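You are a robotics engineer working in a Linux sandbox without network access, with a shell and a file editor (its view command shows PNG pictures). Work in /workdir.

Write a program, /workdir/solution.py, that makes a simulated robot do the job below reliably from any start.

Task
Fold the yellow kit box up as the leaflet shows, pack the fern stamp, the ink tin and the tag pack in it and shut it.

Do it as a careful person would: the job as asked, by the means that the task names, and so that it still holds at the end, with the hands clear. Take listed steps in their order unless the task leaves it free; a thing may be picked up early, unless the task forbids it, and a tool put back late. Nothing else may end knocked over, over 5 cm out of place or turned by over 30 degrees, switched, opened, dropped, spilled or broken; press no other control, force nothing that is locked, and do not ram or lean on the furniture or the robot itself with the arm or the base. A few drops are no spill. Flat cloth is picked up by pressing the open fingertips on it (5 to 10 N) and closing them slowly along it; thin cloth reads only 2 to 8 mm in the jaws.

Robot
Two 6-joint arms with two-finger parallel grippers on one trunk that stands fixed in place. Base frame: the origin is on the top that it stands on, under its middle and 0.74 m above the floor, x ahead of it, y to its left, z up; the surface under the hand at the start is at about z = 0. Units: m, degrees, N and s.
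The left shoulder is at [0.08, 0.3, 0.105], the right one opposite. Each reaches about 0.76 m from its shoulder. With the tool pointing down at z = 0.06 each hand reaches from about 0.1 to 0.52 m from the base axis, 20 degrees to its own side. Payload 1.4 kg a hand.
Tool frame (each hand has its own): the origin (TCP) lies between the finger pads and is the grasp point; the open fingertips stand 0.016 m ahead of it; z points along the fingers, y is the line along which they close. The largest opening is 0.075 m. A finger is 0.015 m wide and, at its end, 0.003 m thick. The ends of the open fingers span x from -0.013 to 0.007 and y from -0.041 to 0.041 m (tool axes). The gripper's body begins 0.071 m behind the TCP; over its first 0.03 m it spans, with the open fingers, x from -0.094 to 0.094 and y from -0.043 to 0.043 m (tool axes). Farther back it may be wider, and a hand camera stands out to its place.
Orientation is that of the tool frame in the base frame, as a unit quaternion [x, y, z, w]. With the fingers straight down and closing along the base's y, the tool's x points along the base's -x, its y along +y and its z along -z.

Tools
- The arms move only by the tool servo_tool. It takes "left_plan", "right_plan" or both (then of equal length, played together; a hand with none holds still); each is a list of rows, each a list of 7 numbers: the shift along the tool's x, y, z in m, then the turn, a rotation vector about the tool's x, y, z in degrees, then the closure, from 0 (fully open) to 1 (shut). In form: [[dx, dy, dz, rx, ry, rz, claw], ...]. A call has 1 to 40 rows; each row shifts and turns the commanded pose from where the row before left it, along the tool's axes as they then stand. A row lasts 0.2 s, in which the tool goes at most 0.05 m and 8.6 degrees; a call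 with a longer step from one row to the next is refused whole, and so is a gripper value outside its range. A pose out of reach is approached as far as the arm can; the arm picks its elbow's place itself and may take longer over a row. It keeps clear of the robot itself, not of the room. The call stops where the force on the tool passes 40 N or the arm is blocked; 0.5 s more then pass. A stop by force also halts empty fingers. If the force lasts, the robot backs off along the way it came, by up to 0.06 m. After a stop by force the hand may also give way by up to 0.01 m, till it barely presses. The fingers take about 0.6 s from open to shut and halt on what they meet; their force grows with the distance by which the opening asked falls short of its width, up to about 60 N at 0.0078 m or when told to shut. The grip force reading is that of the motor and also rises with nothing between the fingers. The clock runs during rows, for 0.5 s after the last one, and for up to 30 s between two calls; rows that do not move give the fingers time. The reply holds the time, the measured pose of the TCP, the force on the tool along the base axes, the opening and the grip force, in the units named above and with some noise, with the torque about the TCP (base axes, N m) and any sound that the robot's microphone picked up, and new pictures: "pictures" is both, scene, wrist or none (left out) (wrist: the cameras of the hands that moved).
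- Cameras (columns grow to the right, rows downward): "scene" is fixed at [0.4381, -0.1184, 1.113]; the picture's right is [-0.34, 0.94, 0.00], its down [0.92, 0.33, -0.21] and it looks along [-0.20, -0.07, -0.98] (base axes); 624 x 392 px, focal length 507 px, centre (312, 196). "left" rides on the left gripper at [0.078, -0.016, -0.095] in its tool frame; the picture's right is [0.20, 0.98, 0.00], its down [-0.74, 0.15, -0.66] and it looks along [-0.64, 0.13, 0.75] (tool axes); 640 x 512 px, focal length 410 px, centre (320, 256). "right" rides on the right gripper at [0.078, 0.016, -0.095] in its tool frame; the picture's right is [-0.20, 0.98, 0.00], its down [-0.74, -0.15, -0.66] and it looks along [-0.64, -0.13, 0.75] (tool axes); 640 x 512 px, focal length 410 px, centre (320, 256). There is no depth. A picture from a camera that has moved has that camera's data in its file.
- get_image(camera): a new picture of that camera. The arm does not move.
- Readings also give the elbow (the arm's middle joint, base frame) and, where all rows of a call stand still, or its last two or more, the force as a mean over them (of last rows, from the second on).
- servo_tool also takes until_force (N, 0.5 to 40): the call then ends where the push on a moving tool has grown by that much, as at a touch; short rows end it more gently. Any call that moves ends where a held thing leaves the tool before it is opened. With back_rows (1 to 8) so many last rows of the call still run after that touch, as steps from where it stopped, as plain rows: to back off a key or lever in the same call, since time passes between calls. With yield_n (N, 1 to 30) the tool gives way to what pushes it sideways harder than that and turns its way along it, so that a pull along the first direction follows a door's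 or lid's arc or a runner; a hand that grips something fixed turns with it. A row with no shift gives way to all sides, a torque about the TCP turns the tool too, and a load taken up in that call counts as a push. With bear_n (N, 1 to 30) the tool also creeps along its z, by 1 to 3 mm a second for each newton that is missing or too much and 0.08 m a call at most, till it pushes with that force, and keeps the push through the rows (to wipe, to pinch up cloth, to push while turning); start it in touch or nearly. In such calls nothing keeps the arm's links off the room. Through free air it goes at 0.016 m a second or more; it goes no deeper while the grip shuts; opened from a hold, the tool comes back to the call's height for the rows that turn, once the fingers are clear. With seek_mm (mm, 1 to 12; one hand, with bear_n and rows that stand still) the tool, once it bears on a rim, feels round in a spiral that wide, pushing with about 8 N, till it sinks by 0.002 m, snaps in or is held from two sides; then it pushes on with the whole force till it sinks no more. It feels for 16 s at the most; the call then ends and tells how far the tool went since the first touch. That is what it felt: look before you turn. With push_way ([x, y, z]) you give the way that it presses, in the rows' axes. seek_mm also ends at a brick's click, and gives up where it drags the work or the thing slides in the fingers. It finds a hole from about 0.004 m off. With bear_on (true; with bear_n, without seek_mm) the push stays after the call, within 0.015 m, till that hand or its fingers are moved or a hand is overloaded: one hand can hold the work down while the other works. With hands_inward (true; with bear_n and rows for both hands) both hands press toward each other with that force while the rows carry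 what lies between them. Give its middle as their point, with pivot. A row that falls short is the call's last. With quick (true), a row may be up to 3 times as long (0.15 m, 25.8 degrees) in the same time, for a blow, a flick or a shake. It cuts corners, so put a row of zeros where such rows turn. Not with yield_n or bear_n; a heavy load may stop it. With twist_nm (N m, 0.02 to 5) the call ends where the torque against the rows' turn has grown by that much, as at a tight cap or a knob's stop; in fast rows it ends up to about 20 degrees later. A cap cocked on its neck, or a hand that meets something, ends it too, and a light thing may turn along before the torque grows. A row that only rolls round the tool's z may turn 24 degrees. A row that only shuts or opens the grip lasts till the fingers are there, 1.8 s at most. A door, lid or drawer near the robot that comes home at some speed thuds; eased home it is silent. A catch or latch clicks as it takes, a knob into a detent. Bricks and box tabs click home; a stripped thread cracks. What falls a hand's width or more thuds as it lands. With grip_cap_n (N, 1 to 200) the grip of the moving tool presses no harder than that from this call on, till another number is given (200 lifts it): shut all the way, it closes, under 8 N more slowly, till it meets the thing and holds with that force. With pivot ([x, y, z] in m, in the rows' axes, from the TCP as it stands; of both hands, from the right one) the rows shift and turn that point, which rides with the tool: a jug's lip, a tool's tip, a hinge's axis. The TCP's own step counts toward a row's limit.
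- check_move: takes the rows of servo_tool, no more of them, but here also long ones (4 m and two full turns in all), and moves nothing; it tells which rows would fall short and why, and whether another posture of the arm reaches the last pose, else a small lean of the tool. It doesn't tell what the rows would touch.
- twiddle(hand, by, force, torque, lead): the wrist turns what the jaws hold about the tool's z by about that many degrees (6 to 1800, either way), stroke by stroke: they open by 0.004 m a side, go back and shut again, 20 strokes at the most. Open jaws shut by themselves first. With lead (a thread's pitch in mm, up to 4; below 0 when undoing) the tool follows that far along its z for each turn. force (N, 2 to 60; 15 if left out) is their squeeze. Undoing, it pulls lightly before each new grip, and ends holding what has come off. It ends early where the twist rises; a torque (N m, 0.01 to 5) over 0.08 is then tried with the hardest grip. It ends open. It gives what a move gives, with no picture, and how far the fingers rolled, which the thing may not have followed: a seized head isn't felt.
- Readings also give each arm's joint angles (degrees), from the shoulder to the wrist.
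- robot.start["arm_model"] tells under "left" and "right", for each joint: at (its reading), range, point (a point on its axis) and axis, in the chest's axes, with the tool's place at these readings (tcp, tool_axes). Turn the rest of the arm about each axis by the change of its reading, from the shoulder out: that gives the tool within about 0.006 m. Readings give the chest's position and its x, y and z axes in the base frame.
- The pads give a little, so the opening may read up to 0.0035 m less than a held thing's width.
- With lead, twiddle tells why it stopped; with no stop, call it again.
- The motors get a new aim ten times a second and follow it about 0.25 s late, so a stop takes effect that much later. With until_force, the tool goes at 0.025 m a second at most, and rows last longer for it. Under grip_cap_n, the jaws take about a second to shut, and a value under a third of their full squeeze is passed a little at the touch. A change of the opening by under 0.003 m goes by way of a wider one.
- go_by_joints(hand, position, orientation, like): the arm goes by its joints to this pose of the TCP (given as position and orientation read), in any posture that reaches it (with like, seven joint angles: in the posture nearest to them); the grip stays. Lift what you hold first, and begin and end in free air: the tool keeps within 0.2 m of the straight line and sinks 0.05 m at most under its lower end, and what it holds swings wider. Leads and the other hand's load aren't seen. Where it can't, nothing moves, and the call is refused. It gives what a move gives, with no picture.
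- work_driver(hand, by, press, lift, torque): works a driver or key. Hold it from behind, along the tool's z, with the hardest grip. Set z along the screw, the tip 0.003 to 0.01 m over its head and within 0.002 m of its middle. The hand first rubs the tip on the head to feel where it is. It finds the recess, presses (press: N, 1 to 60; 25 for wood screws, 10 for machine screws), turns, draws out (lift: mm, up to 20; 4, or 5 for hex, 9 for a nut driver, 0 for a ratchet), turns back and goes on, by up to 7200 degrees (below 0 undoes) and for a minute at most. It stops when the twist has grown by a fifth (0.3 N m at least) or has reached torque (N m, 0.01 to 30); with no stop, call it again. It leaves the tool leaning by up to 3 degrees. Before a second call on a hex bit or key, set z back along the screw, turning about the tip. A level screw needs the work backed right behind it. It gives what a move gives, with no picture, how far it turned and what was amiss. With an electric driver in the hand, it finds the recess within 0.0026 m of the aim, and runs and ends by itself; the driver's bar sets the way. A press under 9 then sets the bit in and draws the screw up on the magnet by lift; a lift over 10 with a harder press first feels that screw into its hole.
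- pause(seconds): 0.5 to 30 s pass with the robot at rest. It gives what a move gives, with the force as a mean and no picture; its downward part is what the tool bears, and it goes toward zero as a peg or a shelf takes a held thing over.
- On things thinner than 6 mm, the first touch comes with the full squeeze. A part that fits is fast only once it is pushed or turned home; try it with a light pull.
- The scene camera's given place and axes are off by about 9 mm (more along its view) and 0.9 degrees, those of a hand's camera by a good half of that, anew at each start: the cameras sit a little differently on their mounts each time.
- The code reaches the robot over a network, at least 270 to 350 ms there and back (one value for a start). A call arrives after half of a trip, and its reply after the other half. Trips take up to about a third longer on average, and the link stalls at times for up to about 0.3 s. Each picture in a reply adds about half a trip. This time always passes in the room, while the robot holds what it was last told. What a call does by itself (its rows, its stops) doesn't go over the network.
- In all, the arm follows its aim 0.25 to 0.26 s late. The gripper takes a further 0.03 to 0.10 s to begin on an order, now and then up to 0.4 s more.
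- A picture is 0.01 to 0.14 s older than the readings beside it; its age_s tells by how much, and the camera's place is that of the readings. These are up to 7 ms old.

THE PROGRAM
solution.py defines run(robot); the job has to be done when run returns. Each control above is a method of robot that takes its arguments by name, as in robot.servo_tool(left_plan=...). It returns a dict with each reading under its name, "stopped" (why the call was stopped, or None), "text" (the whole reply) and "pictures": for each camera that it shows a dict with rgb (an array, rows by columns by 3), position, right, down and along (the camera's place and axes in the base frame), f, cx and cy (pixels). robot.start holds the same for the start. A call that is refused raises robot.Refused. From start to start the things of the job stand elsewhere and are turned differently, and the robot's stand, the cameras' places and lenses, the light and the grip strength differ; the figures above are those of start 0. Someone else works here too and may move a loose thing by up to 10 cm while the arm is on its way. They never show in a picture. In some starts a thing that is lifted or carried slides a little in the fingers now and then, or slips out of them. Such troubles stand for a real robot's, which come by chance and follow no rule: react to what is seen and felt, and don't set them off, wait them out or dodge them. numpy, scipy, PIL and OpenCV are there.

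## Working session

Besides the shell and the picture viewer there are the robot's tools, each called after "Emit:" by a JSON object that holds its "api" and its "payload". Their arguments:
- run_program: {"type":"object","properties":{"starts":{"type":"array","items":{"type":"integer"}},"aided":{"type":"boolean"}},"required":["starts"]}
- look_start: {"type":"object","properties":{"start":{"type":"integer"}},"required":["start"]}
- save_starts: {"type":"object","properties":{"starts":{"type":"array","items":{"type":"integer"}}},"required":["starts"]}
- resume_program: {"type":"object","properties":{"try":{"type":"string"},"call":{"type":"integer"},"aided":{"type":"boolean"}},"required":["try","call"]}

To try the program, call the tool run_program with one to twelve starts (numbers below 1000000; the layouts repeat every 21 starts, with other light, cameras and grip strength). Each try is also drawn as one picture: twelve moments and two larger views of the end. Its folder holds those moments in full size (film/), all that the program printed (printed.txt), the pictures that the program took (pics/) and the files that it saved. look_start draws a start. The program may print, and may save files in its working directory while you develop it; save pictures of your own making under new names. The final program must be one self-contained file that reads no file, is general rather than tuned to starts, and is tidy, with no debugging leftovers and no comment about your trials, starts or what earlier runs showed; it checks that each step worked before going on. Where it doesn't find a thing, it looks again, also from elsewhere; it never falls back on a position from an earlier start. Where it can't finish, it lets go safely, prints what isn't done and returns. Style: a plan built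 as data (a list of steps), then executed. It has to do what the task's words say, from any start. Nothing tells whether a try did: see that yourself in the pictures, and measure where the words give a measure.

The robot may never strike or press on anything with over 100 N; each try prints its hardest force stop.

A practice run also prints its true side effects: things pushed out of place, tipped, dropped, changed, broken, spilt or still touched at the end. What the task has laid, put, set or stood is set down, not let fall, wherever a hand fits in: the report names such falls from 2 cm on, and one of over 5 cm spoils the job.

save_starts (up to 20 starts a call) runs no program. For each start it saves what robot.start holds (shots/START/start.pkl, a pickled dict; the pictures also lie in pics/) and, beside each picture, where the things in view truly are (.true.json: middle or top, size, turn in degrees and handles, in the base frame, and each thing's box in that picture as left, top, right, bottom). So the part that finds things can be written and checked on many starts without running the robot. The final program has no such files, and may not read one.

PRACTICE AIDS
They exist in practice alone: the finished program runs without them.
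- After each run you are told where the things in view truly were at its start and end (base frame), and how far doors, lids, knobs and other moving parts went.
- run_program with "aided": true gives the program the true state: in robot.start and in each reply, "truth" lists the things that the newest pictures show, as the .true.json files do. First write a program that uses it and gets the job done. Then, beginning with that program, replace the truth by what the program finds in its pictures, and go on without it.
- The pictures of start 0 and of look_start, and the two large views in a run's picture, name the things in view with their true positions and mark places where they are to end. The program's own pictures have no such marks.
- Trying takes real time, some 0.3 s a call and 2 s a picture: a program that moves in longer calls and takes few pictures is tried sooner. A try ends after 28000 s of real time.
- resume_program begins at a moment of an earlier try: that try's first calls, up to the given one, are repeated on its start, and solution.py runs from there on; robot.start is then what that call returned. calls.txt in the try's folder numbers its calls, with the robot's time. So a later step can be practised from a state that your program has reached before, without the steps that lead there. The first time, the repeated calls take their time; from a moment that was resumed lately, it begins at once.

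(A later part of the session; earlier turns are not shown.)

Emit:
{"api": "run_program", "payload": {"starts": [21,22,23,24,25,27,28,33,35,40], "aided": true}}

```text
start 21: the program ran to its end; ended at 1252 s after 581 calls; force stops 0; side effects: none; picture: runs/092_start21/film.png
truly, at the start (base frame, m): yellow kit box middle [0.222, -0.215, 0.002], turned 14.0 degrees; fern stamp middle [0.366, -0.485, 0.015], turned 89.0 degrees; yellow kit box inside top [0.222, -0.214, 0.003], turned 14.0 degrees; ink tin middle [0.278, -0.484, 0.015], turned 89.0 degrees; tag pack middle [0.19, -0.483, 0.015], turned 89.0 degrees; orange t-shirt middle [0.325, -0.644, 0.032], its own corners (two of the hem, then the upper outer ends) [[0.293, -0.622, 0.001], [0.293, -0.642, 0.003], [0.341, -0.734, 0.001], [0.261, -0.582, 0.006]], the middle of its top edge [0.436, -0.61, 0.004], 21% lying open; folded teal t-shirt middle [0.075, -0.675, 0.031], turned 91.0 degrees; yellow t-shirt middle [0.3, 0.184, 0.032], its own corners (two of the hem, then the upper outer ends) [[0.332, 0.162, 0.001], [0.332, 0.182, 0.003], [0.284, 0.274, 0.001], [0.364, 0.122, 0.006]], the middle of its top edge [0.189, 0.15, 0.004], 21% lying open; folded teal t-shirt middle [0.065, -0.679, 0.01], turned 89.0 degrees; goods board middle [0.278, -0.484, 0.003], turned 89.0 degrees; baren knob middle [0.205, -0.83, 0.017], turned -90.0 degrees; yellow kit box inner wall middle [0.261, -0.366, 0.002], turned to 0.0 degrees (shut 90.0, open 0.0); yellow kit box left front ear middle [0.141, -0.342, 0.002], turned to -0.0 degrees (shut 90.0, open 0.0); yellow kit box wall top middle [0.254, -0.339, 0.002], turned to -0.0 degrees (shut 90.0, open 0.0); yellow kit box front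 wall middle [0.247, -0.313, 0.002], turned to -0.0 degrees (shut 90.0, open 0.0); baren cover middle [0.175, -0.935, 0.011], turned 90.0 degrees
truly, at the end (base frame, m): yellow kit box middle [0.26, -0.094, 0.002], turned -106.0 degrees; yellow kit box inside top [0.262, -0.094, 0.003], turned -106.0 degrees; yellow kit box right side middle [0.235, -0.177, 0.026], turned to 90.5 degrees (shut 90.0, open 0.0); yellow kit box right lid wing middle [0.239, -0.174, 0.028], turned to 87.9 degrees (shut 90.0, open 0.0); yellow kit box right front ear middle [0.173, -0.128, 0.025], turned to 89.6 degrees (shut 90.0, open 0.0); yellow t-shirt middle [0.3, 0.184, 0.032], its own corners (two of the hem, then the upper outer ends) [[0.332, 0.162, 0.001], [0.332, 0.182, 0.003], [0.284, 0.274, 0.001], [0.364, 0.122, 0.006]], the middle of its top edge [0.188, 0.15, 0.004], 21% lying open; yellow kit box left front ear middle [0.206, -0.018, 0.026], turned to 89.6 degrees (shut 90.0, open 0.0); yellow kit box left side middle [0.285, -0.011, 0.026], turned to 89.5 degrees (shut 90.0, open 0.0); yellow kit box left lid wing middle [0.286, -0.015, 0.028], turned to 87.8 degrees (shut 90.0, open 0.0); yellow kit box wall top middle [0.189, -0.073, 0.05], turned to 90.9 degrees (shut 90.0, open 0.0); yellow kit box lid middle [0.264, -0.095, 0.046], turned to 92.4 degrees (shut 90.0, open 0.0); yellow kit box inner wall middle [0.193, -0.074, 0.026], turned to 88.2 degrees (shut 90.0, open 0.0); yellow kit box lid flap middle [0.199, -0.076, 0.023], turned to 96.6 degrees (shut 90.0, open 0.0); yellow kit box front wall middle [0.186, -0.072, 0.026], turned to 89.4 degrees (shut 90.0, open 0.0); yellow kit box back wall middle [0.333, -0.115, 0.026], turned to 90.4 degrees (shut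 90.0, open 0.0); goods board middle [0.278, -0.484, 0.003], turned 89.0 degrees
truly, parts that move: yellow kit box inner wall turns from 90 (shut) to 0 (open) degrees: 0 at the start, -0.4 to 113 on the way, 88.2 at the end; yellow kit box left front ear turns from 90 (shut) to 0 (open) degrees: -0 at the start, -70.2 to 140.5 on the way, 89.6 at the end; yellow kit box wall top turns from 90 (shut) to 0 (open) degrees: -0 at the start, -0 to 103.4 on the way, 90.9 at the end; yellow kit box front wall turns from 90 (shut) to 0 (open) degrees: -0 at the start, -0 to 91.5 on the way, 89.4 at the end; yellow kit box lid flap turns from 90 (shut) to 0 (open) degrees: 0 at the start, 0 to 164.3 on the way, 96.6 at the end; yellow kit box back wall turns from 90 (shut) to 0 (open) degrees: -0 at the start, -2 to 90.5 on the way, 90.4 at the end; yellow kit box left side turns from 90 (shut) to 0 (open) degrees: 0 at the start, 0 to 158.4 on the way, 89.5 at the end; yellow kit box left back ear turns from 90 (shut) to 0 (open) degrees: 0 at the start, -70.2 to 151.9 on the way, 90 at the end

start 22: the program ran to its end; ended at 1507 s after 715 calls; force stops 1, the hardest at 40 N; side effects: none; picture: runs/092_start22/film.png
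truly, at the start (base frame, m): yellow kit box middle [0.241, -0.12, 0.002], turned -1.0 degrees; fern stamp middle [0.327, -0.405, 0.015], turned 101.0 degrees; yellow kit box inside top [0.241, -0.118, 0.003], turned -1.0 degrees; ink tin middle [0.24, -0.422, 0.015], turned 101.0 degrees; tag pack middle [0.154, -0.438, 0.015], turned 101.0 degrees; orange t-shirt middle [0.275, -0.594, 0.032], its own corners (two of the hem, then the upper outer ends) [[0.243, -0.572, 0.001], [0.243, -0.592, 0.003], [0.291, -0.684, 0.001], [0.211, -0.532, 0.006]], the middle of its top edge [0.386, -0.56, 0.004], 21% lying open; folded teal t-shirt middle [0.025, -0.625, 0.031], turned 91.0 degrees; yellow t-shirt middle [0.25, 0.234, 0.032], its own corners (two of the hem, then the upper outer ends) [[0.282, 0.212, 0.001], [0.282, 0.232, 0.003], [0.234, 0.324, 0.001], [0.314, 0.173, 0.007]], the middle of its top edge [0.139, 0.2, 0.004], 21% lying open; goods board middle [0.24, -0.422, 0.003], turned 101.0 degrees; yellow kit box lid flap middle [0.246, 0.167, 0.004], turned to 0.0 degrees (shut 90.0, open 0.0); yellow kit box right lid wing middle [0.345, 0.078, 0.003], turned to -0.0 degrees (shut 90.0, open 0.0); baren knob middle [0.155, -0.78, 0.017], turned -90.0 degrees; yellow kit box lid middle [0.244, 0.076, 0.003], turned to 0.4 degrees (shut 90.0, open 0.0); yellow kit box inner wall middle [0.239, -0.275, 0.002], turned to 0.0 degrees (shut 90.0, open 0.0); yellow kit box wall top middle [0.239, -0.248, 0.002], turned to 0.0 degrees (shut 90.0, open 0.0); yellow kit box right back ear middle [0.353, -0.021, 0.002], turned to 0.0 degrees (shut 90.0, open 0.0)
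truly, at the end (base frame, m): yellow kit box middle [0.296, -0.066, 0.002], turned -90.0 degrees; yellow kit box inside top [0.298, -0.066, 0.003], turned -90.0 degrees; yellow t-shirt middle [0.253, 0.254, 0.029], its own corners (two of the hem, then the upper outer ends) [[0.285, 0.212, 0.001], [0.283, 0.233, 0.002], [0.234, 0.325, 0.001], [0.299, 0.227, 0.052]], the middle of its top edge [0.176, 0.184, 0.002], 20% lying open; yellow kit box wall top middle [0.222, -0.065, 0.05], turned to 88.9 degrees (shut 90.0, open 0.0); yellow kit box right side middle [0.295, -0.152, 0.026], turned to 90.7 degrees (shut 90.0, open 0.0); yellow kit box right lid wing middle [0.298, -0.148, 0.028], turned to 87.9 degrees (shut 90.0, open 0.0); yellow kit box left side middle [0.296, 0.021, 0.026], turned to 90.7 degrees (shut 90.0, open 0.0); yellow kit box left lid wing middle [0.299, 0.017, 0.028], turned to 87.9 degrees (shut 90.0, open 0.0); yellow kit box front wall middle [0.219, -0.065, 0.026], turned to 89.4 degrees (shut 90.0, open 0.0); yellow kit box inner wall middle [0.226, -0.065, 0.026], turned to 90.2 degrees (shut 90.0, open 0.0); yellow kit box left front ear middle [0.223, -0.008, 0.025], turned to 89.6 degrees (shut 90.0, open 0.0); yellow kit box lid middle [0.3, -0.066, 0.046], turned to 92.3 degrees (shut 90.0, open 0.0); yellow kit box back wall middle [0.372, -0.066, 0.026], turned to 90.4 degrees (shut 90.0, open 0.0); goods board middle [0.24, -0.422, 0.003], turned 101.0 degrees; orange t-shirt middle [0.275, -0.594, 0.032], its own corners (two of the hem, then the upper outer ends) [[0.243, -0.572, 0.001], [0.243, -0.592, 0.003], [0.291, -0.684, 0.001], [0.211, -0.532, 0.006]], the middle of its top edge [0.386, -0.56, 0.004], 21% lying open
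truly, parts that move: yellow kit box lid flap turns from 90 (shut) to 0 (open) degrees: 0 at the start, -1.3 to 164.4 on the way, 96.7 at the end; yellow kit box right lid wing turns from 90 (shut) to 0 (open) degrees: -0 at the start, -0 to 106.6 on the way, 87.9 at the end; yellow kit box lid turns from 90 (shut) to 0 (open) degrees: 0.4 at the start, -1.5 to 92.3 on the way, 92.3 at the end; yellow kit box inner wall turns from 90 (shut) to 0 (open) degrees: 0 at the start, -0.4 to 113.3 on the way, 90.2 at the end; yellow kit box wall top turns from 90 (shut) to 0 (open) degrees: 0 at the start, 0 to 104.2 on the way, 88.9 at the end; yellow kit box right back ear turns from 90 (shut) to 0 (open) degrees: 0 at the start, -72.6 to 155.2 on the way, 90 at the end; yellow kit box left lid wing turns from 90 (shut) to 0 (open) degrees: -0 at the start, -0 to 104.9 on the way, 87.9 at the end; yellow kit box back wall turns from 90 (shut) to 0 (open) degrees: 0.3 at the start, -1.8 to 90.6 on the way, 90.4 at the end

start 23: the program ran to its end; ended at 1501 s after 735 calls; force stops 0; side effects: none; picture: runs/092_start23/film.png
truly, at the start (base frame, m): yellow kit box middle [0.263, -0.157, 0.002], turned 16.0 degrees; fern stamp middle [0.325, -0.439, 0.015], turned 84.0 degrees; yellow kit box inside top [0.262, -0.155, 0.003], turned 16.0 degrees; ink tin middle [0.237, -0.429, 0.015], turned 84.0 degrees; tag pack middle [0.15, -0.42, 0.015], turned 84.0 degrees; orange t-shirt middle [0.271, -0.601, 0.03], its own corners (two of the hem, then the upper outer ends) [[0.243, -0.572, 0.001], [0.243, -0.592, 0.003], [0.291, -0.685, 0.001], [0.211, -0.532, 0.006]], the middle of its top edge [0.385, -0.557, 0.007], 21% lying open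; yellow t-shirt middle [0.25, 0.234, 0.032], its own corners (two of the hem, then the upper outer ends) [[0.282, 0.212, 0.001], [0.282, 0.232, 0.003], [0.234, 0.324, 0.001], [0.314, 0.172, 0.006]], the middle of its top edge [0.139, 0.2, 0.004], 21% lying open; folded teal t-shirt middle [0.025, -0.625, 0.031], turned 91.0 degrees; baren knob middle [0.155, -0.78, 0.017], turned -90.0 degrees; goods board middle [0.237, -0.429, 0.003], turned 84.0 degrees; yellow kit box right lid wing middle [0.303, 0.062, 0.002], turned to 0.0 degrees (shut 90.0, open 0.0); baren cover middle [0.125, -0.885, 0.011], turned 90.0 degrees; yellow kit box lid flap middle [0.182, 0.119, 0.002], turned to 0.0 degrees (shut 90.0, open 0.0); yellow kit box lid middle [0.208, 0.031, 0.002], turned to 0.0 degrees (shut 90.0, open 0.0); yellow kit box right back ear middle [0.341, -0.03, 0.002], turned to -0.0 degrees (shut 90.0, open 0.0); yellow kit box inner wall middle [0.306, -0.306, 0.002], turned to 0.0 degrees (shut 90.0, open 0.0)
truly, at the end (base frame, m): yellow kit box middle [0.3, -0.06, 0.002], turned -86.0 degrees; yellow kit box inside top [0.301, -0.06, 0.003], turned -86.0 degrees; yellow t-shirt middle [0.25, 0.234, 0.032], its own corners (two of the hem, then the upper outer ends) [[0.282, 0.212, 0.001], [0.282, 0.232, 0.003], [0.234, 0.324, 0.001], [0.314, 0.172, 0.006]], the middle of its top edge [0.139, 0.2, 0.004], 21% lying open; yellow kit box wall top middle [0.226, -0.065, 0.05], turned to 90.3 degrees (shut 90.0, open 0.0); yellow kit box right side middle [0.306, -0.146, 0.026], turned to 90.2 degrees (shut 90.0, open 0.0); yellow kit box right lid wing middle [0.308, -0.142, 0.028], turned to 87.8 degrees (shut 90.0, open 0.0); yellow kit box left side middle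 [0.294, 0.026, 0.026], turned to 90.9 degrees (shut 90.0, open 0.0); yellow kit box left lid wing middle [0.296, 0.023, 0.028], turned to 87.9 degrees (shut 90.0, open 0.0); yellow kit box front wall middle [0.223, -0.065, 0.026], turned to 89.4 degrees (shut 90.0, open 0.0); yellow kit box inner wall middle [0.23, -0.065, 0.026], turned to 88.8 degrees (shut 90.0, open 0.0); yellow kit box lid flap middle [0.234, -0.064, 0.023], turned to 91.1 degrees (shut 90.0, open 0.0); yellow kit box left front ear middle [0.222, -0.008, 0.025], turned to 89.6 degrees (shut 90.0, open 0.0); yellow kit box lid middle [0.304, -0.06, 0.046], turned to 92.2 degrees (shut 90.0, open 0.0); yellow kit box back wall middle [0.376, -0.055, 0.026], turned to 90.4 degrees (shut 90.0, open 0.0); goods board middle [0.237, -0.429, 0.003], turned 84.0 degrees; orange t-shirt middle [0.272, -0.601, 0.03], its own corners (two of the hem, then the upper outer ends) [[0.243, -0.572, 0.001], [0.243, -0.592, 0.003], [0.291, -0.685, 0.001], [0.211, -0.532, 0.006]], the middle of its top edge [0.385, -0.557, 0.007], 21% lying open
truly, parts that move: yellow kit box right lid wing turns from 90 (shut) to 0 (open) degrees: 0 at the start, 0 to 105.6 on the way, 87.8 at the end; yellow kit box lid flap turns from 90 (shut) to 0 (open) degrees: 0 at the start, 0 to 155.8 on the way, 91.1 at the end; yellow kit box lid turns from 90 (shut) to 0 (open) degrees: 0 at the start, -2.1 to 92.2 on the way, 92.2 at the end; yellow kit box right back ear turns from 90 (shut) to 0 (open) degrees: -0 at the start, -40.9 to 152.7 on the way, 90 at the end; yellow kit box inner wall turns from 90 (shut) to 0 (open) degrees: 0 at the start, -0.5 to 113.6 on the way, 88.8 at the end; yellow kit box left front ear turns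 from 90 (shut) to 0 (open) degrees: -0 at the start, -69.5 to 155 on the way, 89.6 at the end; yellow kit box back wall turns from 90 (shut) to 0 (open) degrees: -0 at the start, -2.4 to 90.5 on the way, 90.4 at the end; yellow kit box left back ear turns from 90 (shut) to 0 (open) degrees: -0 at the start, -69.5 to 149.5 on the way, 90 at the end

start 24: the program ran to its end; ended at 1344 s after 656 calls; force stops 0; side effects: none; picture: runs/092_start24/film.png
truly, at the start (base frame, m): yellow kit box middle [0.303, -0.188, 0.002], turned -14.0 degrees; fern stamp middle [0.338, -0.431, 0.015], turned 91.0 degrees; yellow kit box inside top [0.304, -0.186, 0.003], turned -14.0 degrees; ink tin middle [0.25, -0.433, 0.015], turned 91.0 degrees; tag pack middle [0.162, -0.435, 0.015], turned 91.0 degrees; orange t-shirt middle [0.273, -0.599, 0.031], its own corners (two of the hem, then the upper outer ends) [[0.243, -0.572, 0.001], [0.243, -0.592, 0.003], [0.291, -0.685, 0.001], [0.211, -0.532, 0.006]], the middle of its top edge [0.386, -0.559, 0.005], 21% lying open; yellow t-shirt middle [0.25, 0.234, 0.032], its own corners (two of the hem, then the upper outer ends) [[0.282, 0.212, 0.001], [0.282, 0.232, 0.003], [0.234, 0.324, 0.001], [0.314, 0.172, 0.006]], the middle of its top edge [0.139, 0.2, 0.004], 21% lying open; baren knob middle [0.155, -0.78, 0.017], turned -90.0 degrees; folded teal t-shirt middle [0.025, -0.625, 0.031], turned 91.0 degrees; yellow kit box lid flap middle [0.373, 0.091, 0.002], turned to 0.0 degrees (shut 90.0, open 0.0); goods board middle [0.25, -0.433, 0.003], turned 91.0 degrees; yellow kit box lid middle [0.351, 0.003, 0.002], turned to 0.0 degrees (shut 90.0, open 0.0); yellow kit box left lid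 wing middle [0.254, 0.03, 0.002], turned to 0.0 degrees (shut 90.0, open 0.0); yellow kit box inner wall middle [0.265, -0.338, 0.002], turned to 0.0 degrees (shut 90.0, open 0.0); yellow kit box right lid wing middle [0.449, -0.019, 0.002], turned to 0.0 degrees (shut 90.0, open 0.0); yellow kit box wall top middle [0.272, -0.312, 0.002], turned to -0.0 degrees (shut 90.0, open 0.0)
truly, at the end (base frame, m): yellow kit box middle [0.286, -0.069, 0.002], turned -84.0 degrees; yellow kit box inside top [0.288, -0.068, 0.003], turned -84.0 degrees; yellow t-shirt middle [0.25, 0.234, 0.032], its own corners (two of the hem, then the upper outer ends) [[0.282, 0.212, 0.001], [0.282, 0.232, 0.003], [0.234, 0.324, 0.001], [0.314, 0.172, 0.006]], the middle of its top edge [0.139, 0.2, 0.004], 21% lying open; yellow kit box wall top middle [0.213, -0.076, 0.05], turned to 88.2 degrees (shut 90.0, open 0.0); yellow kit box right side middle [0.295, -0.155, 0.026], turned to 89.5 degrees (shut 90.0, open 0.0); yellow kit box right lid wing middle [0.297, -0.151, 0.028], turned to 87.8 degrees (shut 90.0, open 0.0); yellow kit box left side middle [0.278, 0.018, 0.026], turned to 89.5 degrees (shut 90.0, open 0.0); yellow kit box left lid wing middle [0.281, 0.014, 0.028], turned to 87.8 degrees (shut 90.0, open 0.0); yellow kit box front wall middle [0.21, -0.076, 0.026], turned to 89.4 degrees (shut 90.0, open 0.0); yellow kit box lid flap middle [0.221, -0.075, 0.023], turned to 91.2 degrees (shut 90.0, open 0.0); yellow kit box left front ear middle [0.208, -0.018, 0.026], turned to 89.6 degrees (shut 90.0, open 0.0); yellow kit box lid middle [0.291, -0.068, 0.046], turned to 92.2 degrees (shut 90.0, open 0.0); yellow kit box back wall middle [0.363, -0.061, 0.026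], turned to 90.4 degrees (shut 90.0, open 0.0); goods board middle [0.25, -0.433, 0.003], turned 91.0 degrees; orange t-shirt middle [0.273, -0.599, 0.031], its own corners (two of the hem, then the upper outer ends) [[0.243, -0.572, 0.001], [0.243, -0.592, 0.003], [0.291, -0.685, 0.001], [0.211, -0.532, 0.006]], the middle of its top edge [0.386, -0.559, 0.005], 21% lying open
truly, parts that move: yellow kit box lid flap turns from 90 (shut) to 0 (open) degrees: 0 at the start, 0 to 156.1 on the way, 91.2 at the end; yellow kit box lid turns from 90 (shut) to 0 (open) degrees: 0 at the start, -1.8 to 92.2 on the way, 92.2 at the end; yellow kit box left lid wing turns from 90 (shut) to 0 (open) degrees: 0 at the start, 0 to 92.7 on the way, 87.8 at the end; yellow kit box inner wall turns from 90 (shut) to 0 (open) degrees: 0 at the start, -0.5 to 112.9 on the way, 90.9 at the end; yellow kit box right lid wing turns from 90 (shut) to 0 (open) degrees: 0 at the start, 0 to 109.3 on the way, 87.8 at the end; yellow kit box wall top turns from 90 (shut) to 0 (open) degrees: -0 at the start, -0 to 103.5 on the way, 88.2 at the end; yellow kit box front wall turns from 90 (shut) to 0 (open) degrees: -0 at the start, -0.1 to 90.5 on the way, 89.4 at the end; yellow kit box back wall turns from 90 (shut) to 0 (open) degrees: -0 at the start, -1.5 to 90.6 on the way, 90.4 at the end

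start 25: the program ran to its end; ended at 1373 s after 642 calls; force stops 0; side effects: none; picture: runs/092_start25/film.png
truly, at the start (base frame, m): yellow kit box middle [0.292, -0.131, 0.002], turned 27.0 degrees; fern stamp middle [0.355, -0.437, 0.015], turned 76.0 degrees; yellow kit box inside top [0.291, -0.129, 0.003], turned 27.0 degrees; ink tin middle [0.269, -0.416, 0.015], turned 76.0 degrees; tag pack middle [0.184, -0.394, 0.015], turned 76.0 degrees; orange t-shirt middle [0.275, -0.596, 0.031], its own corners (two of the hem, then the upper outer ends) [[0.243, -0.572, 0.001], [0.243, -0.592, 0.003], [0.291, -0.684, 0.001], [0.211, -0.532, 0.006]], the middle of its top edge [0.387, -0.56, 0.004], 21% lying open; yellow t-shirt middle [0.25, 0.234, 0.032], its own corners (two of the hem, then the upper outer ends) [[0.282, 0.212, 0.001], [0.282, 0.232, 0.003], [0.234, 0.324, 0.001], [0.314, 0.172, 0.006]], the middle of its top edge [0.139, 0.2, 0.004], 21% lying open; baren knob middle [0.155, -0.78, 0.017], turned -90.0 degrees; folded teal t-shirt middle [0.025, -0.625, 0.031], turned 91.0 degrees; folded teal t-shirt middle [0.015, -0.629, 0.01], turned 89.0 degrees; yellow kit box right lid wing middle [0.291, 0.092, 0.002], turned to 0.0 degrees (shut 90.0, open 0.0); goods board middle [0.269, -0.416, 0.003], turned 76.0 degrees; yellow kit box lid flap middle [0.161, 0.125, 0.002], turned to 0.0 degrees (shut 90.0, open 0.0); yellow kit box right back ear middle [0.345, 0.009, 0.002], turned to 0.0 degrees (shut 90.0, open 0.0); yellow kit box lid middle [0.203, 0.044, 0.002], turned to 0.0 degrees (shut 90.0, open 0.0); yellow kit box left front ear middle [0.24, -0.272, 0.002], turned to -0.0 degrees (shut 90.0, open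 0.0)
truly, at the end (base frame, m): yellow kit box middle [0.297, -0.061, 0.002], turned -84.0 degrees; yellow kit box inside top [0.299, -0.061, 0.003], turned -84.0 degrees; yellow t-shirt middle [0.25, 0.234, 0.032], its own corners (two of the hem, then the upper outer ends) [[0.282, 0.212, 0.001], [0.282, 0.232, 0.003], [0.234, 0.324, 0.001], [0.314, 0.172, 0.006]], the middle of its top edge [0.139, 0.2, 0.004], 21% lying open; yellow kit box wall top middle [0.224, -0.069, 0.05], turned to 90.6 degrees (shut 90.0, open 0.0); yellow kit box right side middle [0.306, -0.147, 0.026], turned to 89.5 degrees (shut 90.0, open 0.0); yellow kit box right lid wing middle [0.308, -0.143, 0.028], turned to 87.8 degrees (shut 90.0, open 0.0); yellow kit box left side middle [0.288, 0.025, 0.026], turned to 89.5 degrees (shut 90.0, open 0.0); yellow kit box left lid wing middle [0.291, 0.021, 0.028], turned to 87.8 degrees (shut 90.0, open 0.0); yellow kit box front wall middle [0.221, -0.069, 0.026], turned to 89.4 degrees (shut 90.0, open 0.0); yellow kit box inner wall middle [0.228, -0.068, 0.026], turned to 88.6 degrees (shut 90.0, open 0.0); yellow kit box lid flap middle [0.235, -0.068, 0.023], turned to 99.1 degrees (shut 90.0, open 0.0); yellow kit box left front ear middle [0.218, -0.012, 0.026], turned to 89.6 degrees (shut 90.0, open 0.0); yellow kit box lid middle [0.302, -0.061, 0.046], turned to 92.4 degrees (shut 90.0, open 0.0); yellow kit box back wall middle [0.373, -0.053, 0.026], turned to 90.5 degrees (shut 90.0, open 0.0); goods board middle [0.27, -0.416, 0.003], turned 76.0 degrees; box leaflet middle [-0.184, 0.064, 0.133], turned 97.0 degrees
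truly, parts that move: yellow kit box right lid wing turns from 90 (shut) to 0 (open) degrees: 0 at the start, 0 to 94 on the way, 87.8 at the end; yellow kit box lid flap turns from 90 (shut) to 0 (open) degrees: 0 at the start, 0 to 168.9 on the way, 99.1 at the end; yellow kit box right back ear turns from 90 (shut) to 0 (open) degrees: 0 at the start, -72.1 to 157.9 on the way, 90.1 at the end; yellow kit box lid turns from 90 (shut) to 0 (open) degrees: 0 at the start, -1.5 to 92.4 on the way, 92.4 at the end; yellow kit box left front ear turns from 90 (shut) to 0 (open) degrees: -0 at the start, -37.3 to 153 on the way, 89.6 at the end; yellow kit box back wall turns from 90 (shut) to 0 (open) degrees: -0 at the start, -2 to 90.6 on the way, 90.5 at the end; yellow kit box left side turns from 90 (shut) to 0 (open) degrees: 0 at the start, 0 to 158.8 on the way, 89.5 at the end; yellow kit box left back ear turns from 90 (shut) to 0 (open) degrees: 0 at the start, -71.5 to 158.3 on the way, 91.4 at the end

start 27: the program ran to its end; ended at 1400 s after 667 calls; force stops 0; side effects: none; picture: runs/092_start27/film.png
truly, at the start (base frame, m): yellow kit box middle [0.281, -0.19, 0.002], turned 10.0 degrees; fern stamp middle [0.337, -0.471, 0.015], turned 87.0 degrees; yellow kit box inside top [0.28, -0.188, 0.003], turned 10.0 degrees; ink tin middle [0.249, -0.465, 0.015], turned 87.0 degrees; tag pack middle [0.161, -0.46, 0.015], turned 87.0 degrees; folded teal t-shirt middle [0.075, -0.675, 0.031], turned 91.0 degrees; orange t-shirt middle [0.325, -0.644, 0.032], its own corners (two of the hem, then the upper outer ends) [[0.293, -0.622, 0.001], [0.293, -0.642, 0.003], [0.341, -0.734, 0.001], [0.261, -0.582, 0.006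]], the middle of its top edge [0.436, -0.61, 0.004], 21% lying open; folded teal t-shirt middle [0.065, -0.679, 0.01], turned 89.0 degrees; yellow t-shirt middle [0.3, 0.184, 0.032], its own corners (two of the hem, then the upper outer ends) [[0.332, 0.162, 0.001], [0.332, 0.182, 0.003], [0.284, 0.274, 0.001], [0.364, 0.122, 0.006]], the middle of its top edge [0.189, 0.15, 0.004], 21% lying open; goods board middle [0.249, -0.465, 0.003], turned 87.0 degrees; baren knob middle [0.205, -0.83, 0.017], turned -90.0 degrees; yellow kit box lid flap middle [0.23, 0.093, 0.003], turned to 0.0 degrees (shut 90.0, open 0.0); yellow kit box right lid wing middle [0.344, 0.024, 0.002], turned to -0.0 degrees (shut 90.0, open 0.0); baren cover middle [0.175, -0.935, 0.011], turned 90.0 degrees; yellow kit box inner wall middle [0.308, -0.342, 0.002], turned to 0.0 degrees (shut 90.0, open 0.0); yellow kit box left front ear middle [0.19, -0.31, 0.002], turned to -0.0 degrees (shut 90.0, open 0.0)
truly, at the end (base frame, m): yellow kit box middle [0.3, -0.07, 0.002], turned -91.0 degrees; yellow kit box inside top [0.301, -0.07, 0.003], turned -91.0 degrees; yellow t-shirt middle [0.3, 0.183, 0.032], its own corners (two of the hem, then the upper outer ends) [[0.332, 0.162, 0.001], [0.332, 0.182, 0.003], [0.284, 0.274, 0.001], [0.367, 0.121, 0.006]], the middle of its top edge [0.188, 0.146, 0.002], 22% lying open; yellow kit box right side middle [0.297, -0.157, 0.026], turned to 89.5 degrees (shut 90.0, open 0.0); yellow kit box right lid wing middle [0.3, -0.153, 0.028], turned to 87.8 degrees (shut 90.0, open 0.0); yellow kit box wall top middle [0.226, -0.068, 0.049], turned to 91.4 degrees (shut 90.0, open 0.0); yellow kit box left side middle [0.302, 0.016, 0.026],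 turned to 90.6 degrees (shut 90.0, open 0.0); yellow kit box left lid wing middle [0.304, 0.012, 0.028], turned to 87.9 degrees (shut 90.0, open 0.0); yellow kit box front wall middle [0.223, -0.068, 0.026], turned to 89.4 degrees (shut 90.0, open 0.0); yellow kit box inner wall middle [0.23, -0.068, 0.026], turned to 87.8 degrees (shut 90.0, open 0.0); yellow kit box left front ear middle [0.228, -0.011, 0.025], turned to 89.6 degrees (shut 90.0, open 0.0); yellow kit box lid flap middle [0.237, -0.069, 0.023], turned to 98.9 degrees (shut 90.0, open 0.0); yellow kit box lid middle [0.304, -0.07, 0.046], turned to 92.5 degrees (shut 90.0, open 0.0); yellow kit box back wall middle [0.376, -0.072, 0.026], turned to 90.4 degrees (shut 90.0, open 0.0); goods board middle [0.251, -0.486, 0.003], turned 88.0 degrees; box leaflet middle [-0.167, -0.002, 0.133], turned 91.0 degrees
truly, parts that move: yellow kit box lid flap turns from 90 (shut) to 0 (open) degrees: 0 at the start, 0 to 167.9 on the way, 98.9 at the end; yellow kit box right lid wing turns from 90 (shut) to 0 (open) degrees: -0 at the start, -0 to 103.8 on the way, 87.8 at the end; yellow kit box inner wall turns from 90 (shut) to 0 (open) degrees: 0 at the start, -0.6 to 112 on the way, 87.8 at the end; yellow kit box left front ear turns from 90 (shut) to 0 (open) degrees: -0 at the start, -69.9 to 152.7 on the way, 89.6 at the end; yellow kit box back wall turns from 90 (shut) to 0 (open) degrees: 0.1 at the start, -1 to 90.5 on the way, 90.4 at the end; yellow kit box left back ear turns from 90 (shut) to 0 (open) degrees: 0 at the start, -69.9 to 149 on the way, 90 at the end; yellow kit box left side turns from 90 (shut) to 0 (open) degrees: 0 at the start, 0 to 158.3 on the way, 90.6 at the end; yellow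 kit box right back ear turns from 90 (shut) to 0 (open) degrees: 0 at the start, -35.9 to 152.4 on the way, 90 at the end

start 28: the program ran to its end; ended at 1481 s after 664 calls; force stops 0; side effects: none; picture: runs/092_start28/film.png
truly, at the start (base frame, m): yellow kit box middle [0.264, -0.109, 0.002], turned 32.0 degrees; fern stamp middle [0.378, -0.389, 0.015], turned 90.0 degrees; yellow kit box inside top [0.263, -0.108, 0.003], turned 32.0 degrees; ink tin middle [0.29, -0.39, 0.015], turned 90.0 degrees; tag pack middle [0.202, -0.39, 0.015], turned 90.0 degrees; yellow kit box inner wall middle [0.346, -0.241, 0.002], turned to 0.0 degrees (shut 90.0, open 0.0); yellow t-shirt middle [0.3, 0.234, 0.032], its own corners (two of the hem, then the upper outer ends) [[0.332, 0.212, 0.001], [0.332, 0.232, 0.003], [0.284, 0.324, 0.001], [0.364, 0.172, 0.006]], the middle of its top edge [0.189, 0.2, 0.004], 21% lying open; yellow kit box wall top middle [0.332, -0.218, 0.002], turned to -0.0 degrees (shut 90.0, open 0.0); yellow kit box front wall middle [0.317, -0.195, 0.002], turned to -0.0 degrees (shut 90.0, open 0.0); goods board middle [0.29, -0.39, 0.003], turned 90.0 degrees; yellow kit box right front ear middle [0.412, -0.138, 0.002], turned to -0.0 degrees (shut 90.0, open 0.0); yellow kit box left front ear middle [0.224, -0.255, 0.002], turned to -0.0 degrees (shut 90.0, open 0.0); yellow kit box right lid wing middle [0.243, 0.113, 0.002], turned to 0.0 degrees (shut 90.0, open 0.0); yellow kit box right side middle [0.357, -0.051, 0.002], turned to 0.0 degrees (shut 90.0, open 0.0); yellow kit box left side middle [0.17, -0.168, 0.002], turned to 0.0 degrees (shut 90.0, open 0.0); yellow kit box right back ear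 middle [0.304, 0.034, 0.002], turned to 0.0 degrees (shut 90.0, open 0.0)
truly, at the end (base frame, m): yellow kit box middle [0.255, -0.089, 0.002], turned -105.0 degrees; fern stamp middle [0.262, -0.052, 0.012], turned 76.0 degrees; yellow kit box inside top [0.257, -0.089, 0.003], turned -105.0 degrees; ink tin middle [0.28, -0.127, 0.012], turned 76.0 degrees; tag pack middle [0.222, -0.116, 0.012], turned -104.0 degrees; yellow kit box right side middle [0.233, -0.172, 0.026], turned to 90.4 degrees (shut 90.0, open 0.0); yellow kit box right front ear middle [0.17, -0.125, 0.025], turned to 89.6 degrees (shut 90.0, open 0.0); yellow kit box left side middle [0.278, -0.006, 0.026], turned to 91.2 degrees (shut 90.0, open 0.0); yellow kit box right lid wing middle [0.361, -0.211, 0.107], turned to 63.7 degrees (shut 90.0, open 0.0); yellow t-shirt middle [0.3, 0.234, 0.032], its own corners (two of the hem, then the upper outer ends) [[0.332, 0.212, 0.001], [0.332, 0.232, 0.003], [0.284, 0.324, 0.001], [0.364, 0.172, 0.006]], the middle of its top edge [0.189, 0.2, 0.004], 21% lying open; yellow kit box wall top middle [0.184, -0.069, 0.05], turned to 86.9 degrees (shut 90.0, open 0.0); yellow kit box right back ear middle [0.311, -0.165, 0.025], turned to 90.0 degrees (shut 90.0, open 0.0); yellow kit box inner wall middle [0.188, -0.07, 0.026], turned to 92.2 degrees (shut 90.0, open 0.0); yellow kit box front wall middle [0.181, -0.069, 0.026], turned to 89.4 degrees (shut 90.0, open 0.0); yellow kit box left back ear middle [0.341, -0.051, 0.025], turned to 90.1 degrees (shut 90.0, open 0.0); yellow kit box left lid wing middle [0.409, -0.036, 0.107], turned to 60.2 degrees (shut 90.0, open 0.0)
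truly, parts that move: yellow kit box inner wall turns from 90 (shut) to 0 (open) degrees: 0 at the start, -0.3 to 110.5 on the way, 92.2 at the end; yellow kit box wall top turns from 90 (shut) to 0 (open) degrees: -0 at the start, -0 to 102.2 on the way, 86.9 at the end; yellow kit box front wall turns from 90 (shut) to 0 (open) degrees: -0 at the start, -0 to 90.5 on the way, 89.4 at the end; yellow kit box right front ear turns from 90 (shut) to 0 (open) degrees: -0 at the start, -39.6 to 152.3 on the way, 89.6 at the end; yellow kit box left front ear turns from 90 (shut) to 0 (open) degrees: -0 at the start, -35.3 to 153.5 on the way, 89.6 at the end; yellow kit box right lid wing turns from 90 (shut) to 0 (open) degrees: 0 at the start, 0 to 110.8 on the way, 63.7 at the end; yellow kit box right side turns from 90 (shut) to 0 (open) degrees: 0 at the start, 0 to 149.8 on the way, 90.4 at the end; yellow kit box left side turns from 90 (shut) to 0 (open) degrees: 0 at the start, 0 to 158.4 on the way, 91.2 at the end

start 33: the program ran to its end; ended at 1631 s after 757 calls; force stops 0; side effects: none; picture: runs/092_start33/film.png
truly, at the start (base frame, m): yellow kit box middle [0.163, -0.112, 0.002], turned -1.0 degrees; fern stamp middle [0.371, -0.436, 0.015], turned 90.0 degrees; yellow kit box inside top [0.163, -0.11, 0.003], turned -1.0 degrees; ink tin middle [0.283, -0.436, 0.015], turned 90.0 degrees; tag pack middle [0.195, -0.435, 0.015], turned 90.0 degrees; orange t-shirt middle [0.272, -0.6, 0.03], its own corners (two of the hem, then the upper outer ends) [[0.243, -0.572, 0.001], [0.243, -0.592, 0.003], [0.291, -0.685, 0.001], [0.211, -0.532, 0.006]], the middle of its top edge [0.385, -0.558, 0.006], 21% lying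 open; yellow t-shirt middle [0.25, 0.234, 0.032], its own corners (two of the hem, then the upper outer ends) [[0.282, 0.212, 0.001], [0.282, 0.232, 0.003], [0.234, 0.324, 0.001], [0.314, 0.172, 0.006]], the middle of its top edge [0.138, 0.2, 0.004], 21% lying open; folded teal t-shirt middle [0.025, -0.625, 0.031], turned 91.0 degrees; baren knob middle [0.155, -0.78, 0.017], turned -90.0 degrees; folded teal t-shirt middle [0.015, -0.629, 0.01], turned 89.0 degrees; goods board middle [0.283, -0.436, 0.003], turned 90.0 degrees; yellow kit box right lid wing middle [0.265, 0.086, 0.002], turned to -0.0 degrees (shut 90.0, open 0.0); yellow kit box lid flap middle [0.166, 0.175, 0.003], turned to 0.0 degrees (shut 90.0, open 0.0); baren cover middle [0.125, -0.885, 0.011], turned 90.0 degrees; yellow kit box lid middle [0.165, 0.084, 0.002], turned to 0.4 degrees (shut 90.0, open 0.0); yellow kit box right back ear middle [0.274, -0.013, 0.002], turned to -0.0 degrees (shut 90.0, open 0.0)
truly, at the end (base frame, m): yellow kit box middle [0.309, -0.07, 0.002], turned -93.0 degrees; yellow kit box inside top [0.311, -0.07, 0.003], turned -93.0 degrees; yellow kit box right side middle [0.304, -0.156, 0.026], turned to 89.8 degrees (shut 90.0, open 0.0); yellow kit box right lid wing middle [0.307, -0.153, 0.028], turned to 87.8 degrees (shut 90.0, open 0.0); yellow kit box wall top middle [0.236, -0.065, 0.05], turned to 88.2 degrees (shut 90.0, open 0.0); yellow t-shirt middle [0.264, 0.256, 0.03], its own corners (two of the hem, then the upper outer ends) [[0.29, 0.223, 0.001], [0.283, 0.247, 0.001], [0.227, 0.297, 0.001], [0.29, 0.204, 0.011]], the middle of its top edge [0.224, 0.201, 0.022], 21% lying open; yellow kit box left side middle [0.314, 0.017, 0.026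], turned to 89.9 degrees (shut 90.0, open 0.0); yellow kit box left lid wing middle [0.316, 0.013, 0.028], turned to 87.8 degrees (shut 90.0, open 0.0); yellow kit box front wall middle [0.232, -0.065, 0.026], turned to 89.4 degrees (shut 90.0, open 0.0); yellow kit box inner wall middle [0.239, -0.066, 0.026], turned to 91.0 degrees (shut 90.0, open 0.0); yellow kit box left front ear middle [0.239, -0.008, 0.026], turned to 89.6 degrees (shut 90.0, open 0.0); yellow kit box lid middle [0.314, -0.07, 0.046], turned to 92.2 degrees (shut 90.0, open 0.0); yellow kit box back wall middle [0.385, -0.074, 0.026], turned to 90.5 degrees (shut 90.0, open 0.0); goods board middle [0.282, -0.436, 0.003], turned 90.0 degrees; orange t-shirt middle [0.272, -0.6, 0.03], its own corners (two of the hem, then the upper outer ends) [[0.243, -0.572, 0.001], [0.243, -0.592, 0.003], [0.291, -0.685, 0.001], [0.211, -0.532, 0.006]], the middle of its top edge [0.385, -0.558, 0.006], 21% lying open
truly, parts that move: yellow kit box right lid wing turns from 90 (shut) to 0 (open) degrees: -0 at the start, -0 to 100.8 on the way, 87.8 at the end; yellow kit box lid flap turns from 90 (shut) to 0 (open) degrees: 0 at the start, 0 to 146.4 on the way, 88.1 at the end; yellow kit box lid turns from 90 (shut) to 0 (open) degrees: 0.4 at the start, -1.8 to 92.2 on the way, 92.2 at the end; yellow kit box right back ear turns from 90 (shut) to 0 (open) degrees: -0 at the start, -70.7 to 156.9 on the way, 90.7 at the end; yellow kit box inner wall turns from 90 (shut) to 0 (open) degrees: 0 at the start, -0.4 to 111.7 on the way, 91 at the end; yellow kit box back wall turns from 90 (shut) to 0 (open) degrees: 0.2 at the start, -3 to 90.5 on the way, 90.5 at the end; yellow kit box left side turns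 from 90 (shut) to 0 (open) degrees: -0 at the start, -0 to 150.8 on the way, 89.9 at the end; yellow kit box left back ear turns from 90 (shut) to 0 (open) degrees: -0 at the start, -42.9 to 157.3 on the way, 90.1 at the end

start 35: the program ran to its end; ended at 1463 s after 677 calls; force stops 0; side effects: none; picture: runs/092_start35/film.png
truly, at the start (base frame, m): yellow kit box middle [0.23, -0.164, 0.002], turned -26.0 degrees; fern stamp middle [0.349, -0.435, 0.015], turned 92.0 degrees; yellow kit box inside top [0.231, -0.163, 0.003], turned -26.0 degrees; ink tin middle [0.261, -0.438, 0.015], turned 92.0 degrees; tag pack middle [0.173, -0.442, 0.015], turned 92.0 degrees; orange t-shirt middle [0.268, -0.606, 0.03], its own corners (two of the hem, then the upper outer ends) [[0.243, -0.572, 0.001], [0.243, -0.592, 0.003], [0.29, -0.685, 0.001], [0.211, -0.532, 0.006]], the middle of its top edge [0.382, -0.557, 0.009], 22% lying open; baren knob middle [0.155, -0.78, 0.017], turned -90.0 degrees; yellow t-shirt middle [0.25, 0.234, 0.032], its own corners (two of the hem, then the upper outer ends) [[0.282, 0.212, 0.001], [0.282, 0.232, 0.003], [0.234, 0.324, 0.001], [0.314, 0.172, 0.006]], the middle of its top edge [0.139, 0.2, 0.004], 21% lying open; folded teal t-shirt middle [0.025, -0.625, 0.031], turned 91.0 degrees; goods board middle [0.261, -0.438, 0.003], turned 92.0 degrees; yellow kit box lid flap middle [0.355, 0.095, 0.002], turned to 0.0 degrees (shut 90.0, open 0.0); baren cover middle [0.125, -0.885, 0.011], turned 90.0 degrees; yellow kit box left lid wing middle [0.226, 0.059, 0.002], turned to 0.0 degrees (shut 90.0, open 0.0); yellow kit box lid middle [0.315, 0.013, 0.002], turned to 0.0 degrees (shut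 90.0, open 0.0); yellow kit box right lid wing middle [0.407, -0.028, 0.002], turned to 0.0 degrees (shut 90.0, open 0.0); yellow kit box inner wall middle [0.163, -0.304, 0.002], turned to 0.0 degrees (shut 90.0, open 0.0)
truly, at the end (base frame, m): yellow kit box middle [0.298, -0.059, 0.002], turned -84.0 degrees; tag pack middle [0.27, -0.094, 0.012], turned -83.0 degrees; yellow t-shirt middle [0.25, 0.234, 0.032], its own corners (two of the hem, then the upper outer ends) [[0.282, 0.212, 0.001], [0.282, 0.232, 0.003], [0.234, 0.324, 0.001], [0.314, 0.172, 0.006]], the middle of its top edge [0.139, 0.2, 0.004], 21% lying open; yellow kit box lid flap middle [0.215, -0.068, 0.054], turned to -6.0 degrees (shut 90.0, open 0.0); yellow kit box wall top middle [0.225, -0.067, 0.05], turned to 88.5 degrees (shut 90.0, open 0.0); yellow kit box right lid wing middle [0.311, -0.141, 0.033], turned to 88.0 degrees (shut 90.0, open 0.0); yellow kit box right side middle [0.307, -0.144, 0.026], turned to 90.8 degrees (shut 90.0, open 0.0); yellow kit box front wall middle [0.221, -0.067, 0.026], turned to 89.4 degrees (shut 90.0, open 0.0); yellow kit box left lid wing middle [0.292, 0.024, 0.033], turned to 88.0 degrees (shut 90.0, open 0.0); yellow kit box left side middle [0.288, 0.027, 0.026], turned to 90.7 degrees (shut 90.0, open 0.0); yellow kit box lid middle [0.305, -0.058, 0.051], turned to 91.7 degrees (shut 90.0, open 0.0); yellow kit box left front ear middle [0.219, -0.01, 0.025], turned to 89.6 degrees (shut 90.0, open 0.0); yellow kit box back wall middle [0.375, -0.05, 0.026], turned to 87.3 degrees (shut 90.0, open 0.0); goods board middle [0.261, -0.438, 0.003], turned 92.0 degrees; orange t-shirt middle [0.268, -0.606, 0.03], its own corners (two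 of the hem, then the upper outer ends) [[0.243, -0.572, 0.001], [0.243, -0.592, 0.003], [0.29, -0.685, 0.001], [0.211, -0.532, 0.006]], the middle of its top edge [0.382, -0.557, 0.009], 22% lying open; box leaflet middle [-0.206, 0.132, 0.133], turned 99.0 degrees
truly, parts that move: yellow kit box lid flap turns from 90 (shut) to 0 (open) degrees: 0 at the start, -28.7 to 130.3 on the way, -6 at the end; yellow kit box left lid wing turns from 90 (shut) to 0 (open) degrees: 0 at the start, 0 to 114.6 on the way, 88 at the end; yellow kit box lid turns from 90 (shut) to 0 (open) degrees: 0 at the start, -2.9 to 92.7 on the way, 91.7 at the end; yellow kit box right lid wing turns from 90 (shut) to 0 (open) degrees: 0 at the start, 0 to 109.1 on the way, 88 at the end; yellow kit box inner wall turns from 90 (shut) to 0 (open) degrees: 0 at the start, -0.4 to 114 on the way, 89.6 at the end; yellow kit box right front ear turns from 90 (shut) to 0 (open) degrees: -0 at the start, -71.2 to 155.5 on the way, 89.6 at the end; yellow kit box back wall turns from 90 (shut) to 0 (open) degrees: -0 at the start, -1.4 to 90.6 on the way, 87.3 at the end; yellow kit box left side turns from 90 (shut) to 0 (open) degrees: 0 at the start, 0 to 158.2 on the way, 90.7 at the end

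start 40: the program ran to its end; ended at 1369 s after 625 calls; force stops 0; side effects: none; picture: runs/092_start40/film.png
truly, at the start (base frame, m): yellow kit box middle [0.292, -0.218, 0.002], turned -32.0 degrees; fern stamp middle [0.364, -0.483, 0.015], turned 89.0 degrees; yellow kit box inside top [0.293, -0.217, 0.003], turned -32.0 degrees; ink tin middle [0.276, -0.482, 0.015], turned 89.0 degrees; tag pack middle [0.188, -0.481, 0.015], turned 89.0 degrees; folded teal t-shirt middle [0.075, -0.675, 0.031], turned 91.0 degrees; orange t-shirt middle [0.325, -0.644, 0.032], its own corners (two of the hem, then the upper outer ends) [[0.293, -0.622, 0.001], [0.293, -0.642, 0.003], [0.341, -0.734, 0.001], [0.261, -0.582, 0.006]], the middle of its top edge [0.436, -0.61, 0.004], 21% lying open; folded teal t-shirt middle [0.065, -0.679, 0.01], turned 89.0 degrees; yellow t-shirt middle [0.3, 0.184, 0.032], its own corners (two of the hem, then the upper outer ends) [[0.332, 0.162, 0.001], [0.332, 0.182, 0.003], [0.284, 0.274, 0.001], [0.364, 0.122, 0.006]], the middle of its top edge [0.189, 0.15, 0.004], 21% lying open; goods board middle [0.276, -0.482, 0.003], turned 89.0 degrees; baren knob middle [0.205, -0.83, 0.017], turned -90.0 degrees; yellow kit box lid flap middle [0.443, 0.027, 0.002], turned to 0.0 degrees (shut 90.0, open 0.0); yellow kit box inner wall middle [0.211, -0.35, 0.002], turned to 0.0 degrees (shut 90.0, open 0.0); yellow kit box right front ear middle [0.333, -0.363, 0.002], turned to -0.0 degrees (shut 90.0, open 0.0); yellow kit box wall top middle [0.225, -0.327, 0.002], turned to -0.0 degrees (shut 90.0, open 0.0); yellow kit box left lid wing middle [0.311, 0.004, 0.002], turned to 0.0 degrees (shut 90.0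, open 0.0)
truly, at the end (base frame, m): yellow kit box middle [0.316, -0.062, 0.002], turned -89.0 degrees; yellow kit box inside top [0.317, -0.062, 0.003], turned -89.0 degrees; tag pack middle [0.288, -0.097, 0.012], turned -88.0 degrees; yellow t-shirt middle [0.3, 0.184, 0.032], its own corners (two of the hem, then the upper outer ends) [[0.332, 0.162, 0.001], [0.332, 0.182, 0.003], [0.284, 0.274, 0.001], [0.364, 0.122, 0.006]], the middle of its top edge [0.189, 0.15, 0.004], 21% lying open; yellow kit box wall top middle [0.242, -0.063, 0.049], turned to 92.0 degrees (shut 90.0, open 0.0); yellow kit box left lid wing middle [0.316, 0.021, 0.031], turned to 87.7 degrees (shut 90.0, open 0.0); yellow kit box right lid wing middle [0.319, -0.144, 0.031], turned to 87.7 degrees (shut 90.0, open 0.0); yellow kit box left side middle [0.314, 0.025, 0.026], turned to 89.5 degrees (shut 90.0, open 0.0); yellow kit box right side middle [0.317, -0.148, 0.026], turned to 89.6 degrees (shut 90.0, open 0.0); yellow kit box left front ear middle [0.241, -0.005, 0.026], turned to 89.6 degrees (shut 90.0, open 0.0); yellow kit box front wall middle [0.239, -0.063, 0.026], turned to 89.4 degrees (shut 90.0, open 0.0); yellow kit box lid flap middle [0.252, -0.063, 0.03], turned to 97.3 degrees (shut 90.0, open 0.0); yellow kit box inner wall middle [0.246, -0.063, 0.026], turned to 87.2 degrees (shut 90.0, open 0.0); yellow kit box lid middle [0.321, -0.062, 0.049], turned to 90.3 degrees (shut 90.0, open 0.0); yellow kit box back wall middle [0.392, -0.06, 0.026], turned to 89.8 degrees (shut 90.0, open 0.0); goods board middle [0.276, -0.482, 0.003], turned 89.0 degrees
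truly, parts that move: yellow kit box lid flap turns from 90 (shut) to 0 (open) degrees: 0 at the start, 0 to 165.8 on the way, 97.3 at the end; yellow kit box inner wall turns from 90 (shut) to 0 (open) degrees: 0 at the start, -0.3 to 112.8 on the way, 87.2 at the end; yellow kit box right front ear turns from 90 (shut) to 0 (open) degrees: -0 at the start, -41.8 to 148.9 on the way, 89.6 at the end; yellow kit box wall top turns from 90 (shut) to 0 (open) degrees: -0 at the start, -0 to 97.6 on the way, 92 at the end; yellow kit box left lid wing turns from 90 (shut) to 0 (open) degrees: 0 at the start, 0 to 113.3 on the way, 87.7 at the end; yellow kit box front wall turns from 90 (shut) to 0 (open) degrees: -0 at the start, -0 to 90.5 on the way, 89.4 at the end; yellow kit box back wall turns from 90 (shut) to 0 (open) degrees: -0 at the start, -1 to 90.5 on the way, 89.8 at the end; yellow kit box left back ear turns from 90 (shut) to 0 (open) degrees: 0 at the start, -45.6 to 150.5 on the way, 89.4 at the end
```

```bash
cd /workdir; ./s 092
```

```text
runs/092_start21: @565 shut the lid [30m] @581 end t=1250.9 
runs/092_start22: @698 shut the lid [38m] @715 end t=1505.2 
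      1 tug 1 parted False
      1 roll the front wall over: stopped in row 2 (right hand): the force on the tool passed its limit at 40 N (the readings are from after the stop); the co
      1 roll the front wall over: the inner wall does not come upright
      1 crease the left wing: the edge slips off the fingers
runs/092_start23: @719 shut the lid [33m] @735 end t=1499.3 
      1 pack the fern stamp: it is not in the hand
      1 pack the fern stamp: it is not to be seen
      1 pack the fern stamp: it is not in the hand
runs/092_start24: @638 shut the lid [29m] @656 end t=1342.5 
      1 pack the ink tin: it is not in the hand
runs/092_start25: @624 shut the lid [33m] @642 end t=1371.6 
      1 crease the left wing: the edge slips off the fingers
runs/092_start27: @650 shut the lid [32m] @667 end t=1398.5 
runs/092_start28: @574 tuck the wings in [28m] @664 end t=1479.1 
      2 tuck the wings in: the box is not where it was
      1 NOT DONE tuck the wings in
runs/092_start33: @741 shut the lid [47m] @757 end t=1629.4 
      1 tug 1 parted False
      1 tug 0 parted False
      2 crease the left wing: the edge slips off the fingers
runs/092_start35: @660 shut the lid [33m] @677 end t=1461.4 
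runs/092_start40: @606 shut the lid [31m] @625 end t=1366.9 
```

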